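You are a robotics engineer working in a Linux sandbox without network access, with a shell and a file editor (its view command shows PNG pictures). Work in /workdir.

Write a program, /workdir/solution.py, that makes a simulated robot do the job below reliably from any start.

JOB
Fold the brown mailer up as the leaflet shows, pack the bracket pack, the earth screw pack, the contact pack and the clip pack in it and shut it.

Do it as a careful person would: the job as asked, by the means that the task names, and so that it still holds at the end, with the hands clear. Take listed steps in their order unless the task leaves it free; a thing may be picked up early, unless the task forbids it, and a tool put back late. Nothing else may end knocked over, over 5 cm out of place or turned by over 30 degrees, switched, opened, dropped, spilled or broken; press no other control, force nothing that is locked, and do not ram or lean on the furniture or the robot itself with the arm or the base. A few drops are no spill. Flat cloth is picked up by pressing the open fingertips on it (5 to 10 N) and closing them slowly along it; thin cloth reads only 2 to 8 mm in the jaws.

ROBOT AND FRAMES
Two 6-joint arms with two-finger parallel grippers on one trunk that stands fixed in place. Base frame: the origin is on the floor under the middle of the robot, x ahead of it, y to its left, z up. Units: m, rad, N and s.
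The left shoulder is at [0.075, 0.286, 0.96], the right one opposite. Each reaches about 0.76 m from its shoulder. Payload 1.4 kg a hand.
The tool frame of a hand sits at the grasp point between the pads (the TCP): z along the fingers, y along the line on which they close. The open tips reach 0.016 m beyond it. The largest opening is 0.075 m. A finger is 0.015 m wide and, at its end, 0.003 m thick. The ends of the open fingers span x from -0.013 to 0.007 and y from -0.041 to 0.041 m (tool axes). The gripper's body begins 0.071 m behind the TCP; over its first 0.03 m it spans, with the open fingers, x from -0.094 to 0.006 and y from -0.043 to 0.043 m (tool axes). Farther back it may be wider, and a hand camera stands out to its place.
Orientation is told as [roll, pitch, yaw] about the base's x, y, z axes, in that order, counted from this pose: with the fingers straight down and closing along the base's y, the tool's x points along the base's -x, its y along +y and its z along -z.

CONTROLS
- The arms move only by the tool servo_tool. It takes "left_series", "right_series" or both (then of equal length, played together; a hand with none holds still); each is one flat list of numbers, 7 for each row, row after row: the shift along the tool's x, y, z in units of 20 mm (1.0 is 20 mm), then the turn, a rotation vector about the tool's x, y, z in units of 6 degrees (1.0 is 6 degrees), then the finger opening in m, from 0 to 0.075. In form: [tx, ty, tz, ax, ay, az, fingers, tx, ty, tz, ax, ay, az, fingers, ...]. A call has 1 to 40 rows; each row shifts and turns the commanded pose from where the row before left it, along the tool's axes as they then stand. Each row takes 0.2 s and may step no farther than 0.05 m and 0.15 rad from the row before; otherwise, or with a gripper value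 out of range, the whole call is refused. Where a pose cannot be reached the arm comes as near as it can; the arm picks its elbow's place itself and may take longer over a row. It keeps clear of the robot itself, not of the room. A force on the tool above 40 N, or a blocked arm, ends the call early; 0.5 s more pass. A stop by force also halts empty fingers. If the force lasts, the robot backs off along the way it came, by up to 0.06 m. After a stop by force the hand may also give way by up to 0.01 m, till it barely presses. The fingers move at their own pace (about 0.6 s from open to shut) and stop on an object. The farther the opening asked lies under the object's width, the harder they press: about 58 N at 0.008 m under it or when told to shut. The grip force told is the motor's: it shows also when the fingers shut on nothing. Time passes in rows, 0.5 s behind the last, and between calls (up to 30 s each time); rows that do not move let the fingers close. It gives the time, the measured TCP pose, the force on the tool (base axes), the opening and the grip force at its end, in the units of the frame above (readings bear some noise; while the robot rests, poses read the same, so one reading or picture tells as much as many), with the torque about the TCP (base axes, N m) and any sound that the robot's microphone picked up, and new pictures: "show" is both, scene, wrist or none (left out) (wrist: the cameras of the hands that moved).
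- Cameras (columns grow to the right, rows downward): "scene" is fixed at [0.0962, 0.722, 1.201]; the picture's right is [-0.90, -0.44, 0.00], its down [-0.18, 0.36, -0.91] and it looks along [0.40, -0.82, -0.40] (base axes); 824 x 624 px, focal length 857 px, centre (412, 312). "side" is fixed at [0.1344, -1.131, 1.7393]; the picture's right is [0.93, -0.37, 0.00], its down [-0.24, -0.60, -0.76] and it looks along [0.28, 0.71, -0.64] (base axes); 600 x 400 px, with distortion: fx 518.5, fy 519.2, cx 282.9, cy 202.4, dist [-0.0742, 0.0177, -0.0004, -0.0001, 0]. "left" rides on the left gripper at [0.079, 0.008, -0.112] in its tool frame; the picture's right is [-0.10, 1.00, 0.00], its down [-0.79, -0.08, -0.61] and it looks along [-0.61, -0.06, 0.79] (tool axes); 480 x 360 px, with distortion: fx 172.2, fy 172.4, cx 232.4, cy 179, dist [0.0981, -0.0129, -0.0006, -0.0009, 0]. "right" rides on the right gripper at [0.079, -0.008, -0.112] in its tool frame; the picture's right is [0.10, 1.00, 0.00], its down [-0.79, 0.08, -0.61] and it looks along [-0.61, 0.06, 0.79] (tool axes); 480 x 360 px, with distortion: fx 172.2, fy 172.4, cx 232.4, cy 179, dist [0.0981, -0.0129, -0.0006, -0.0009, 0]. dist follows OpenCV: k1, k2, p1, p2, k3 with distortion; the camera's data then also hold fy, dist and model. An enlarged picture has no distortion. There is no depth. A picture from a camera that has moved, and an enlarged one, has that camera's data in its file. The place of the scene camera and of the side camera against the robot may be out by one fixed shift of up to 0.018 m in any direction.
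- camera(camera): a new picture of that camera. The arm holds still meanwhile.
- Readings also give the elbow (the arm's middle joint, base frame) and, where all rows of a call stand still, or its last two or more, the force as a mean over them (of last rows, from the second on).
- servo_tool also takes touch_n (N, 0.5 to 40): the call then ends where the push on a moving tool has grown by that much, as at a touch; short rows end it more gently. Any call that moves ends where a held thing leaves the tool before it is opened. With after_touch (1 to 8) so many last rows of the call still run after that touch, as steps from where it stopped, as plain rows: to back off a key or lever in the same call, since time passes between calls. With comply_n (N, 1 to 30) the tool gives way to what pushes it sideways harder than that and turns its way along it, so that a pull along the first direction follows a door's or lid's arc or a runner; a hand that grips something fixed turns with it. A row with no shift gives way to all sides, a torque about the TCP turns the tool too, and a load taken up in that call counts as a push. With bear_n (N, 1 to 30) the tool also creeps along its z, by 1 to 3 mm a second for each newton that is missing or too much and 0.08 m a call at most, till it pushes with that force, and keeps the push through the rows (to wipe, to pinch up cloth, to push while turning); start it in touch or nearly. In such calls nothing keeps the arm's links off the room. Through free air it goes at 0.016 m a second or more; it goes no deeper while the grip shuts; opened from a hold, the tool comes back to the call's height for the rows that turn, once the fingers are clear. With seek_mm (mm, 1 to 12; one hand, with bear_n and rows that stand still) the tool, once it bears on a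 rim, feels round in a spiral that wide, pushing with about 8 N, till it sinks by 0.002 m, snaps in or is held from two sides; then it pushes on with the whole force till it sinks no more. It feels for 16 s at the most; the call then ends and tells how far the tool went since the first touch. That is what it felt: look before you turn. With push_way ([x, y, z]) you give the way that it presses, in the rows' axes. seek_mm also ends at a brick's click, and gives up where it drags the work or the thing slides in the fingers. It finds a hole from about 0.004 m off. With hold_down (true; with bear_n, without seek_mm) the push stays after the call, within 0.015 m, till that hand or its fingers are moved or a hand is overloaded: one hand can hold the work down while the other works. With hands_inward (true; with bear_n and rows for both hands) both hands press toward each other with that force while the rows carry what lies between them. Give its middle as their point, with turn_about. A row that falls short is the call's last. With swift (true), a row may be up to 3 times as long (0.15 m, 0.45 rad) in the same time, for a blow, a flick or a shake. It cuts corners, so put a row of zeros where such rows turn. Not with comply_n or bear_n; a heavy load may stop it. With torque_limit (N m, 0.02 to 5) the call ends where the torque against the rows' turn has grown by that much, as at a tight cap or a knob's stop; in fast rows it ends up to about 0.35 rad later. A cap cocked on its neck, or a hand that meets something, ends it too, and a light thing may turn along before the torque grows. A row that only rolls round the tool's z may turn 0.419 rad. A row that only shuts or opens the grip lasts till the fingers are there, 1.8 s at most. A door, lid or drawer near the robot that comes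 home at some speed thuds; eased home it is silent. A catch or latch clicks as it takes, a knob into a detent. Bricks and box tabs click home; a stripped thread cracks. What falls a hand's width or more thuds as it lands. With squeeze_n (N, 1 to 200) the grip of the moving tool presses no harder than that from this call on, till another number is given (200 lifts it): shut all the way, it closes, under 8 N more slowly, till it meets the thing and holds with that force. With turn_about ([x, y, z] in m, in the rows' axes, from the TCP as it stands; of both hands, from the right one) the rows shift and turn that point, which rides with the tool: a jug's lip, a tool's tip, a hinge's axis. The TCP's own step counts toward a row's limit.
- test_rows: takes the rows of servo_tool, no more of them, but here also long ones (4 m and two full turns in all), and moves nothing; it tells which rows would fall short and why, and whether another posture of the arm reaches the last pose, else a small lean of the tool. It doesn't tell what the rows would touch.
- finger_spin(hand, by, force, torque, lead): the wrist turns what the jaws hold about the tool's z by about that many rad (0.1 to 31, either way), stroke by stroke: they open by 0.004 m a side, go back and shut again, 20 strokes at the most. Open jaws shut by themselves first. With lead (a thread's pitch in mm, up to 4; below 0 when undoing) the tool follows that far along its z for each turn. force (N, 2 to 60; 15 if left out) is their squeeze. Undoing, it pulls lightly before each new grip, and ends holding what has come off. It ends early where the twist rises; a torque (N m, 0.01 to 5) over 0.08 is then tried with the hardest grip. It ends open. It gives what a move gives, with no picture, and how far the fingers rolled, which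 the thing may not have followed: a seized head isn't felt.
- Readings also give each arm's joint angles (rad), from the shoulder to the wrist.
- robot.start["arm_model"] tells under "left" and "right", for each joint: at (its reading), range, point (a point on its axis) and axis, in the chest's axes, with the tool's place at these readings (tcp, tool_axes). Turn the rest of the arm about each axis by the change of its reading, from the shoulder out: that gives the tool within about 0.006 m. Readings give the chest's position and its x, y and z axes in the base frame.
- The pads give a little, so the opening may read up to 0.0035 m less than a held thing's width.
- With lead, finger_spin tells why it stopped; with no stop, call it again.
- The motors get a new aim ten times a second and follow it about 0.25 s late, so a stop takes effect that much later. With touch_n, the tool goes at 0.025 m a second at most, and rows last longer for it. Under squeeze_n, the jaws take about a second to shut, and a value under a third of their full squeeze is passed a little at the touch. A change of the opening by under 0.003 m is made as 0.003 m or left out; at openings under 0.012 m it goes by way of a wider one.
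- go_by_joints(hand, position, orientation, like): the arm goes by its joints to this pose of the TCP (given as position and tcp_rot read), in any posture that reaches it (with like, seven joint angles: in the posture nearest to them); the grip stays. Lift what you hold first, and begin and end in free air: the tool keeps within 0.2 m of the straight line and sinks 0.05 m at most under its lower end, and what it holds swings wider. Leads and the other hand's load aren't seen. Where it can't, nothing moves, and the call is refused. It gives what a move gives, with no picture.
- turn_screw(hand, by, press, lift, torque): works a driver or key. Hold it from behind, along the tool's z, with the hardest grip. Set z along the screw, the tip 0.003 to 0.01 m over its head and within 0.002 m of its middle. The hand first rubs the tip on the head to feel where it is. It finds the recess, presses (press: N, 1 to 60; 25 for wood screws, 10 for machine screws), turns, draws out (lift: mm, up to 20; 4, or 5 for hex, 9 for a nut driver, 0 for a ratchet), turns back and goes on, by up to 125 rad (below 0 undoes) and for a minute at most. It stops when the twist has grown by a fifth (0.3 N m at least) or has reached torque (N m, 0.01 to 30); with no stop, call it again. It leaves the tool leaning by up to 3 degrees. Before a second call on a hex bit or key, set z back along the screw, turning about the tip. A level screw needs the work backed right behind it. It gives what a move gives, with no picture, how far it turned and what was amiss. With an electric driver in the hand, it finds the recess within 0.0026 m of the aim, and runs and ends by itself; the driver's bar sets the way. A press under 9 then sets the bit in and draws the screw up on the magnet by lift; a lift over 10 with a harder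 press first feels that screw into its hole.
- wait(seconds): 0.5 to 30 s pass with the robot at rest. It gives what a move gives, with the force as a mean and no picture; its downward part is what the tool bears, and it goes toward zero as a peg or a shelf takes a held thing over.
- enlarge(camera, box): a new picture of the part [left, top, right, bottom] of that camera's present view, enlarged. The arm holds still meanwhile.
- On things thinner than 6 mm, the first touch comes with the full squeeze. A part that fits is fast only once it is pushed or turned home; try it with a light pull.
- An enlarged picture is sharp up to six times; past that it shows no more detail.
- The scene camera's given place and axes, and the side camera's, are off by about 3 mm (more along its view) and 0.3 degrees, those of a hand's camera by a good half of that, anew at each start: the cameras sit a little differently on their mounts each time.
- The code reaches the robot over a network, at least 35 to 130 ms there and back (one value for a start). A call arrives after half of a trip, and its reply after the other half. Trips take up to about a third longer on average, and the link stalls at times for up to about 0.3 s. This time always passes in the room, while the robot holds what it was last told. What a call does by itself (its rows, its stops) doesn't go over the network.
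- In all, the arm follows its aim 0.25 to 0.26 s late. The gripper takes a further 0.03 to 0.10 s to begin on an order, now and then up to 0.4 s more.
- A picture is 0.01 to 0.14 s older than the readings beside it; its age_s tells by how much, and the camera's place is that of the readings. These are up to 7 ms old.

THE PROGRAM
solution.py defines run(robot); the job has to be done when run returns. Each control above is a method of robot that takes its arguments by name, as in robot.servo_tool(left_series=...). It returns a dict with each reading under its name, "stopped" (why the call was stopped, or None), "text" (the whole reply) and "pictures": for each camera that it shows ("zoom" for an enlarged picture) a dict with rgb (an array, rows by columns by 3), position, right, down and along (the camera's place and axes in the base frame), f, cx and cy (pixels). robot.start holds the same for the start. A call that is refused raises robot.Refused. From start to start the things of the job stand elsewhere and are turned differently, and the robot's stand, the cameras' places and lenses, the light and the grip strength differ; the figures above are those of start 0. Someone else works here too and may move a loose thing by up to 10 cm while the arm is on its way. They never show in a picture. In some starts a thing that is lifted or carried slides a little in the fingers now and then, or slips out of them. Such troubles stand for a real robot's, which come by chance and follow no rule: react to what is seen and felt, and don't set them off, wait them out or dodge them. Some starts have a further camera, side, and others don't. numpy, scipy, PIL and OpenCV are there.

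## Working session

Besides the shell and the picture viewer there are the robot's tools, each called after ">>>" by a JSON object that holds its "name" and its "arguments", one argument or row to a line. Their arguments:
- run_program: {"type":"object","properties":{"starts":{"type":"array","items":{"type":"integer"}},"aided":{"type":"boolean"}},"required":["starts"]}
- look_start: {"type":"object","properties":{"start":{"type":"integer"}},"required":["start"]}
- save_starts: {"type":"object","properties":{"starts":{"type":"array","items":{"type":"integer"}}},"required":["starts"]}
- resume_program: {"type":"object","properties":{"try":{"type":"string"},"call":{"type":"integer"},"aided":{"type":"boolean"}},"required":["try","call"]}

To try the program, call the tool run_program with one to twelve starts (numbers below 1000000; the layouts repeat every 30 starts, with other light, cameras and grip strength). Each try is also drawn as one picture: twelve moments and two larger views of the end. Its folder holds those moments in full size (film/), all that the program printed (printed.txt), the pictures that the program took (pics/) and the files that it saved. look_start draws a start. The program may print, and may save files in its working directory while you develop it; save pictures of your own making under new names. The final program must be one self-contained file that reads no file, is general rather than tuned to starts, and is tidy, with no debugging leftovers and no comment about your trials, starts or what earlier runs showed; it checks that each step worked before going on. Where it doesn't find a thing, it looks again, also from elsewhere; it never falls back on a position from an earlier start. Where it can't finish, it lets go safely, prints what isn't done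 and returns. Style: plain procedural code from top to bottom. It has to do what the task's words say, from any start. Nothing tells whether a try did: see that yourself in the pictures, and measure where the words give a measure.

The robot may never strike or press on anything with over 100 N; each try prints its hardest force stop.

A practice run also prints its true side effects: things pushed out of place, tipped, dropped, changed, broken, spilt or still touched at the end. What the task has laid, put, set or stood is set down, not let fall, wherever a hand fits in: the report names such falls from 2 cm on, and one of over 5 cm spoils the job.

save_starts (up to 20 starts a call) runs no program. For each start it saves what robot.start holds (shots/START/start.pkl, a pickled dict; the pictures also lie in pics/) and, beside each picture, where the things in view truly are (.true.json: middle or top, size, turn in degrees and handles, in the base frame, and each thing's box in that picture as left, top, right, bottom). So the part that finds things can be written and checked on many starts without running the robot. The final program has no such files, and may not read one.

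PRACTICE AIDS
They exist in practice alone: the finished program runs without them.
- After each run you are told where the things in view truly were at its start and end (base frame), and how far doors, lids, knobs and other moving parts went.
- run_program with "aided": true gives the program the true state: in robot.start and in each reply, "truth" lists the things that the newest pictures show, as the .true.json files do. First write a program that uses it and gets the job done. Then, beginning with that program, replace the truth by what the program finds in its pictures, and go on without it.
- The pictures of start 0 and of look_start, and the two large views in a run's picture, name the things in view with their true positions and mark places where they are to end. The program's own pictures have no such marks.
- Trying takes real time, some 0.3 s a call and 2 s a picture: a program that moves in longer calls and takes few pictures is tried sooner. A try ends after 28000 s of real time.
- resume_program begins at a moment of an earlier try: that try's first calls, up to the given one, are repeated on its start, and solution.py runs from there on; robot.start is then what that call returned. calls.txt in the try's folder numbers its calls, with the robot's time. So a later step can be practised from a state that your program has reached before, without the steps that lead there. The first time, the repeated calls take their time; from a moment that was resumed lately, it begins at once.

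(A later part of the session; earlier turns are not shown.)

View /workdir/runs/072_start176/film.png

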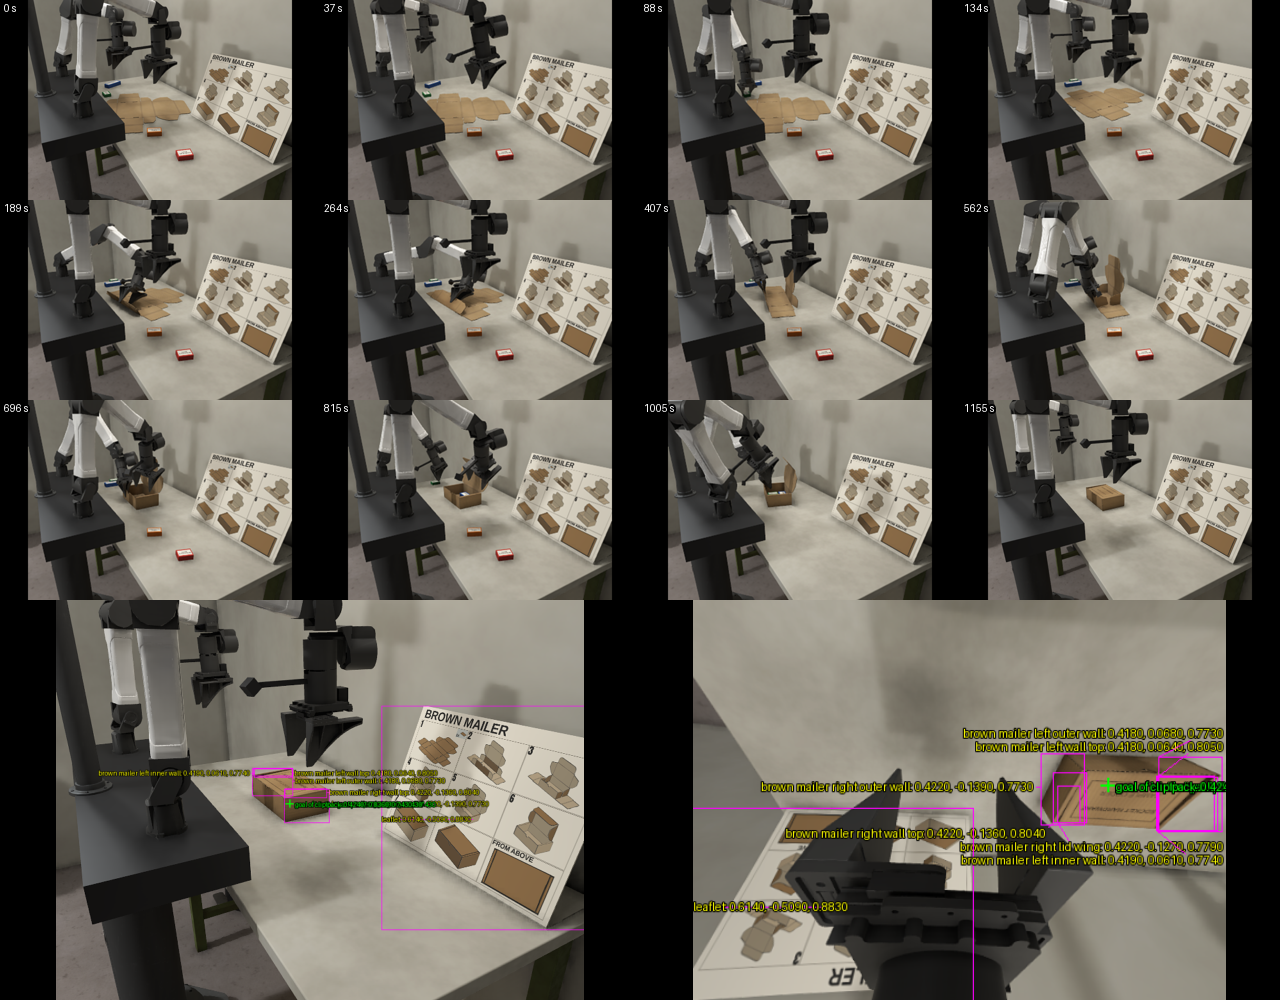

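```bash
cd /workdir; ls runs/072_start175 runs/072_start175/film; ls runs/072_start175/pics | grep png | tail -40 | tr '\n' ' '; echo; ls runs/072_start176/pics | grep png | tail -40 | tr '\n' ' '; cat runs/072_start17[56]/printed.txt; cmp solution.py runs/072_start173/solution.py && echo same
```

```text
runs/072_start175:
calls.txt
film
film.png
pics
printed.txt
solution.py

runs/072_start175/film:
00_0s.png
01_36s.png
02_89s.png
03_130s.png
04_184s.png
05_254s.png
06_399s.png
07_550s.png
08_681s.png
09_798s.png
10_985s.png
11_1108s.png
404_left.png 407_left.png 409_left.png 415_left.png 423_right.png 456_right.png 462_right.png 470_left.png 485_left.png 491_right.png 493_left.png 496_left.png 504_right.png 506_right.png 513_left.png 516_left.png 522_right.png 524_right.png 531_left.png 533_left.png 535_right.png 538_right.png 547_right.png 549_right.png 556_left.png 558_left.png 565_right.png 568_right.png 575_left.png 577_left.png 584_right.png 589_left.png 595_right.png 609_right.png 617_right.png 624_left.png 638_left.png 646_right.png 655_left.png 683_left.png 
396_right.png 429_right.png 435_right.png 443_left.png 458_left.png 464_right.png 466_left.png 469_left.png 478_right.png 480_right.png 488_left.png 491_left.png 503_left.png 505_left.png 507_left.png 510_left.png 517_right.png 519_right.png 528_left.png 530_left.png 534_right.png 537_right.png 549_right.png 562_right.png 568_left.png 570_left.png 576_right.png 580_right.png 586_left.png 588_left.png 594_right.png 601_left.png 609_right.png 622_right.png 630_right.png 637_left.png 650_left.png 658_right.png 663_left.png 691_left.png The mailer is folded, packed and shut.
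The mailer is folded, packed and shut.
same
```

```bash
cd /workdir && python - <<'EOF'
from PIL import Image, ImageDraw
rows=[('175',['577_left','584_right','589_left','595_right']),('176',['588_left','594_right','601_left','609_right'])]
im=Image.new('RGB',(480*4,720))
for r,(s,ns) in enumerate(rows):
    for c,n in enumerate(ns):
        p=Image.open(f'runs/072_start{s}/pics/{n}.png').convert('RGB'); ImageDraw.Draw(p).text((5,5),s+' '+n,fill='yellow'); im.paste(p,(480*c,360*r))
im.save('/tmp/inside.png')
import glob
fs=sorted(glob.glob('runs/072_*/film/11_*.png'))
im=Image.new('RGB',(400*4,300*3))
for i,f in enumerate(fs):
    p=Image.open(f).convert('RGB'); p.thumbnail((400,300)); ImageDraw.Draw(p).text((5,5),f.split('/')[1],fill='yellow'); im.paste(p,(400*(i%4),300*(i//4)))
im.save('/tmp/ends.png')
EOF
```

```text
(no output)
```

View /tmp/inside.png

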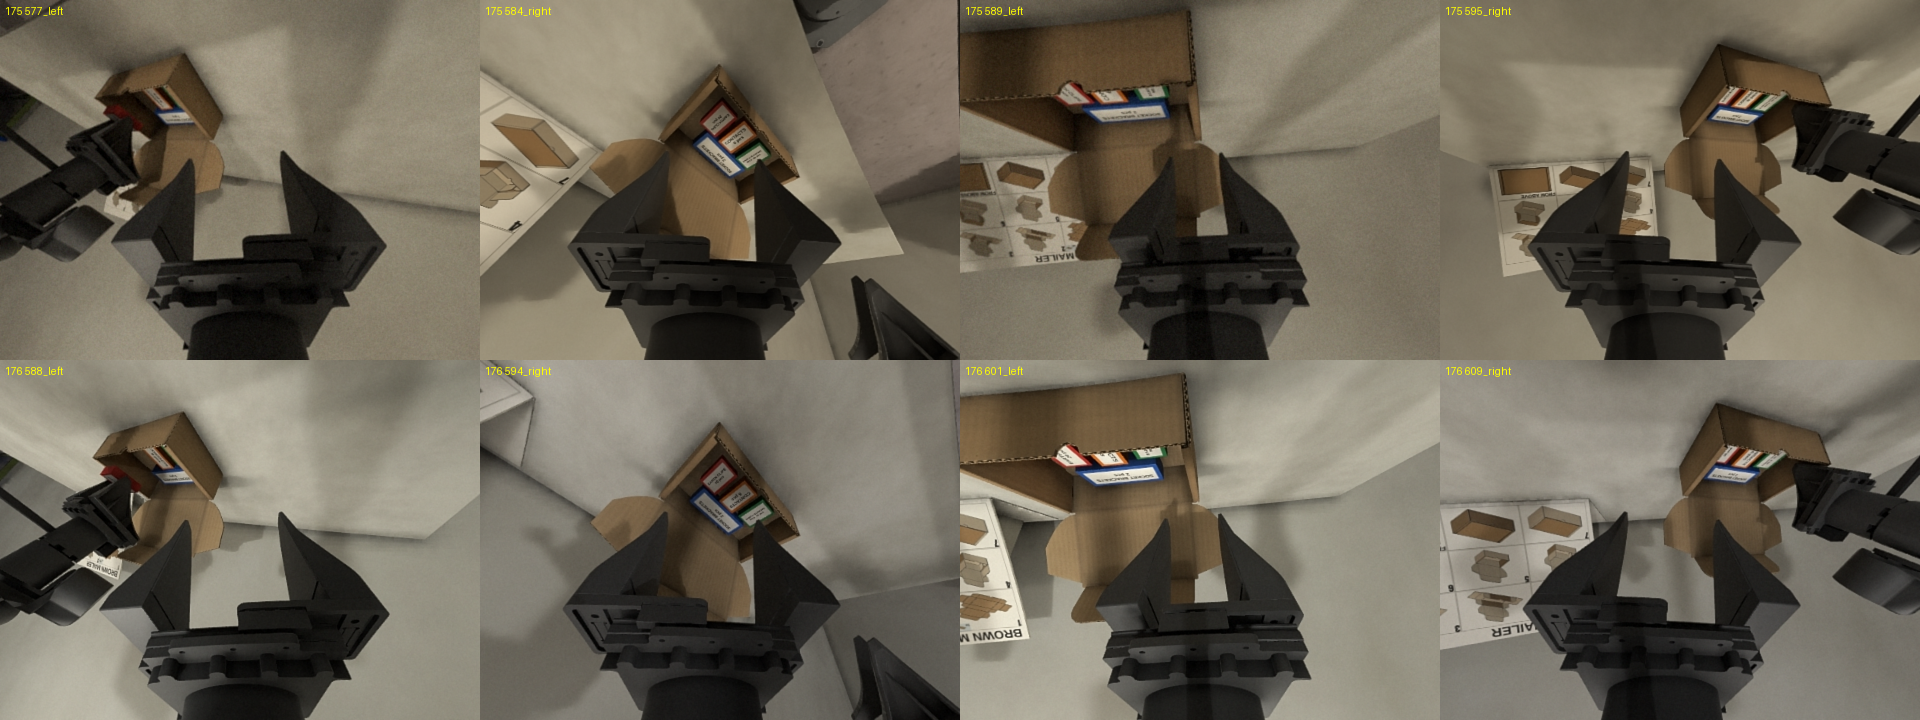

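View /tmp/ends.png

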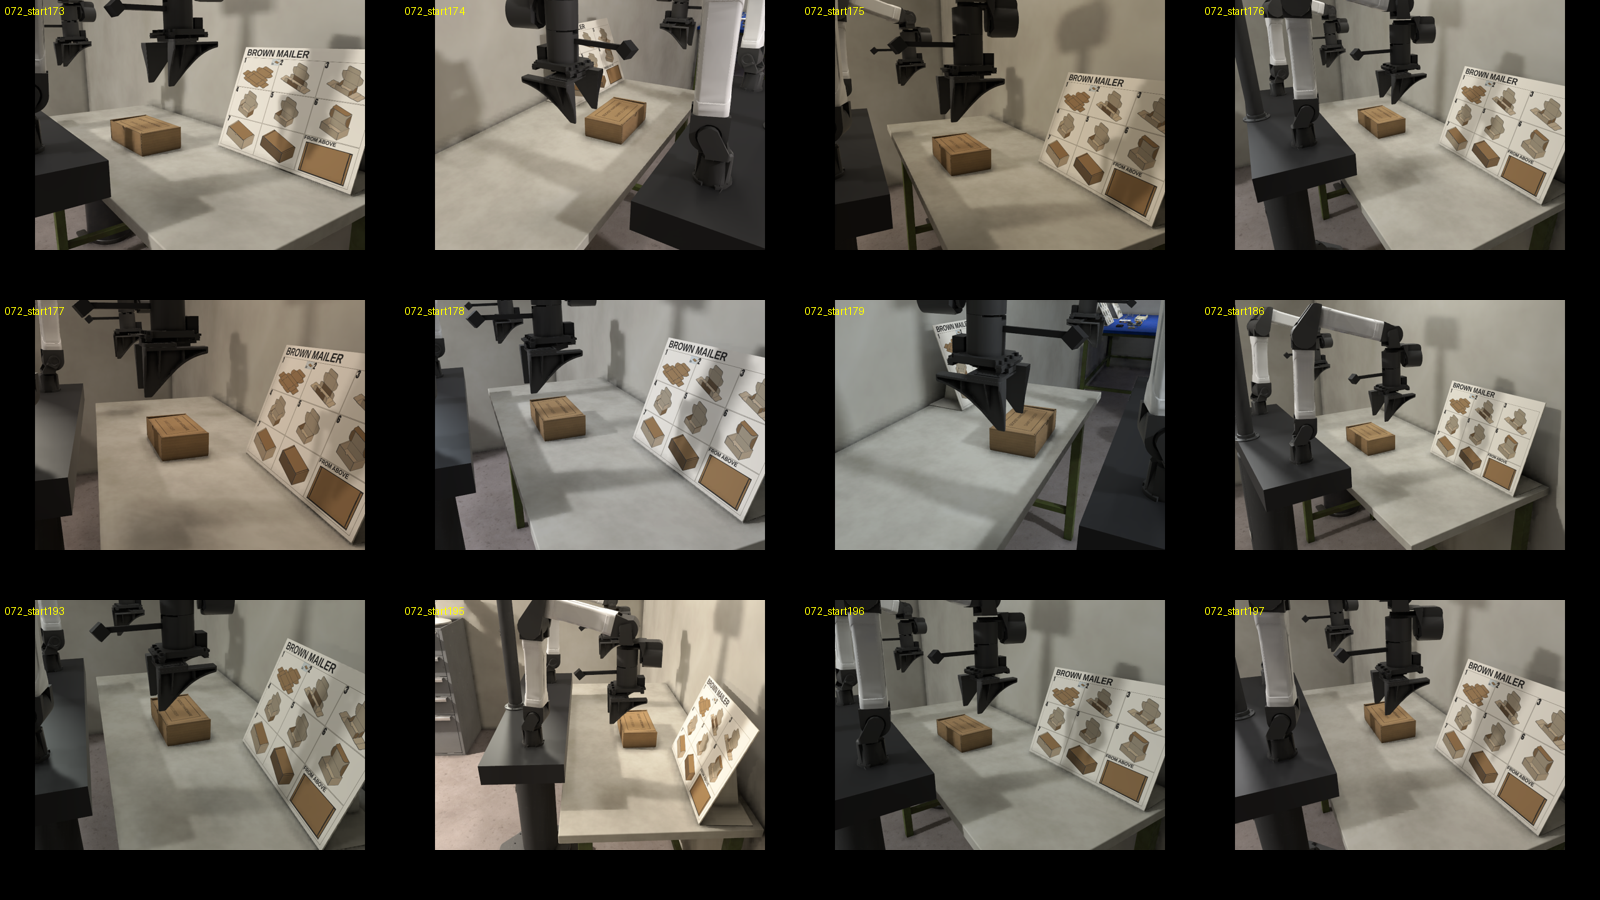

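```bash
cd /workdir && grep -nE "open\(|pickle|truth|\.json|np\.load|imread|imwrite|# dev|TODO|print\(" solution.py; grep -niE "#.*(trial|run [0-9]|start [0-9]|earlier|debug)" solution.py; grep -E "^(import|from) " solution.py; python -m py_compile solution.py && echo compiles; head -c 900 runs/072_start173/calls.txt; echo; for d in runs/072_*; do echo "$d $(grep -ciE 'left the tool' $d/calls.txt) $(grep -ciE 'thud' $d/calls.txt) $(grep -ciE 'passed its limit' $d/calls.txt) pics=$(ls $d/pics | grep -c png)"; done; grep -hiE "stop|left the tool|thud" runs/072_*/calls.txt | cut -c1-160 | head -20
```

```text
1883:            print(f'Stopped: {trouble}. Not done:', ', '.join(what for what, _ in STEPS[i:]))
1885:    print('The mailer is folded, packed and shut.')
import re
import cv2
import numpy as np
from scipy.optimize import least_squares
from scipy.spatial.distance import cdist
from scipy.spatial.transform import Rotation
compiles
1 2.6 s servo_tool
2 4.6 s servo_tool
3 5.4 s go_by_joints
4 6.9 s servo_tool
5 7.0 s camera
6 9.9 s servo_tool
7 10.1 s camera
8 13.9 s servo_tool
9 14.1 s camera
10 17.0 s servo_tool
11 17.2 s camera
12 21.2 s servo_tool
13 21.3 s camera
14 26.1 s servo_tool
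15 26.2 s camera
16 29.6 s servo_tool
17 31.5 s servo_tool
18 32.3 s go_by_joints
19 33.8 s servo_tool
20 33.9 s camera
21 37.0 s servo_tool
22 37.1 s camera
23 41.0 s servo_tool
24 41.1 s camera
25 44.2 s servo_tool
26 44.3 s camera
27 48.4 s servo_tool
28 48.5 s camera
29 52.7 s servo_tool
30 52.9 s camera
31 56.3 s servo_tool
32 61.5 s servo_tool
33 61.6 s camera
34 63.5 s servo_tool
35 65.6 s servo_tool
36 67.7 s servo_tool
37 69.2 s servo_tool
38 73.5 s servo_tool
39 75.0 s servo_tool
40 76.0 s servo_tool
41 78.1 s servo_tool
42 79.6 s servo_tool
43 81.9 s servo_tool
44 84.1 s servo_tool
45 88.8 s servo_tool
46 89.0 s camera
4
runs/072_start173 0 0 0 pics=90
runs/072_start174 0 0 0 pics=86
runs/072_start175 0 0 0 pics=92
runs/072_start176 0 0 0 pics=94
runs/072_start177 0 0 0 pics=87
runs/072_start178 0 0 0 pics=96
runs/072_start179 0 0 0 pics=94
runs/072_start186 0 0 0 pics=92
runs/072_start193 0 0 0 pics=94
runs/072_start195 0 0 0 pics=96
runs/072_start196 0 0 0 pics=88
runs/072_start197 0 0 0 pics=94
```

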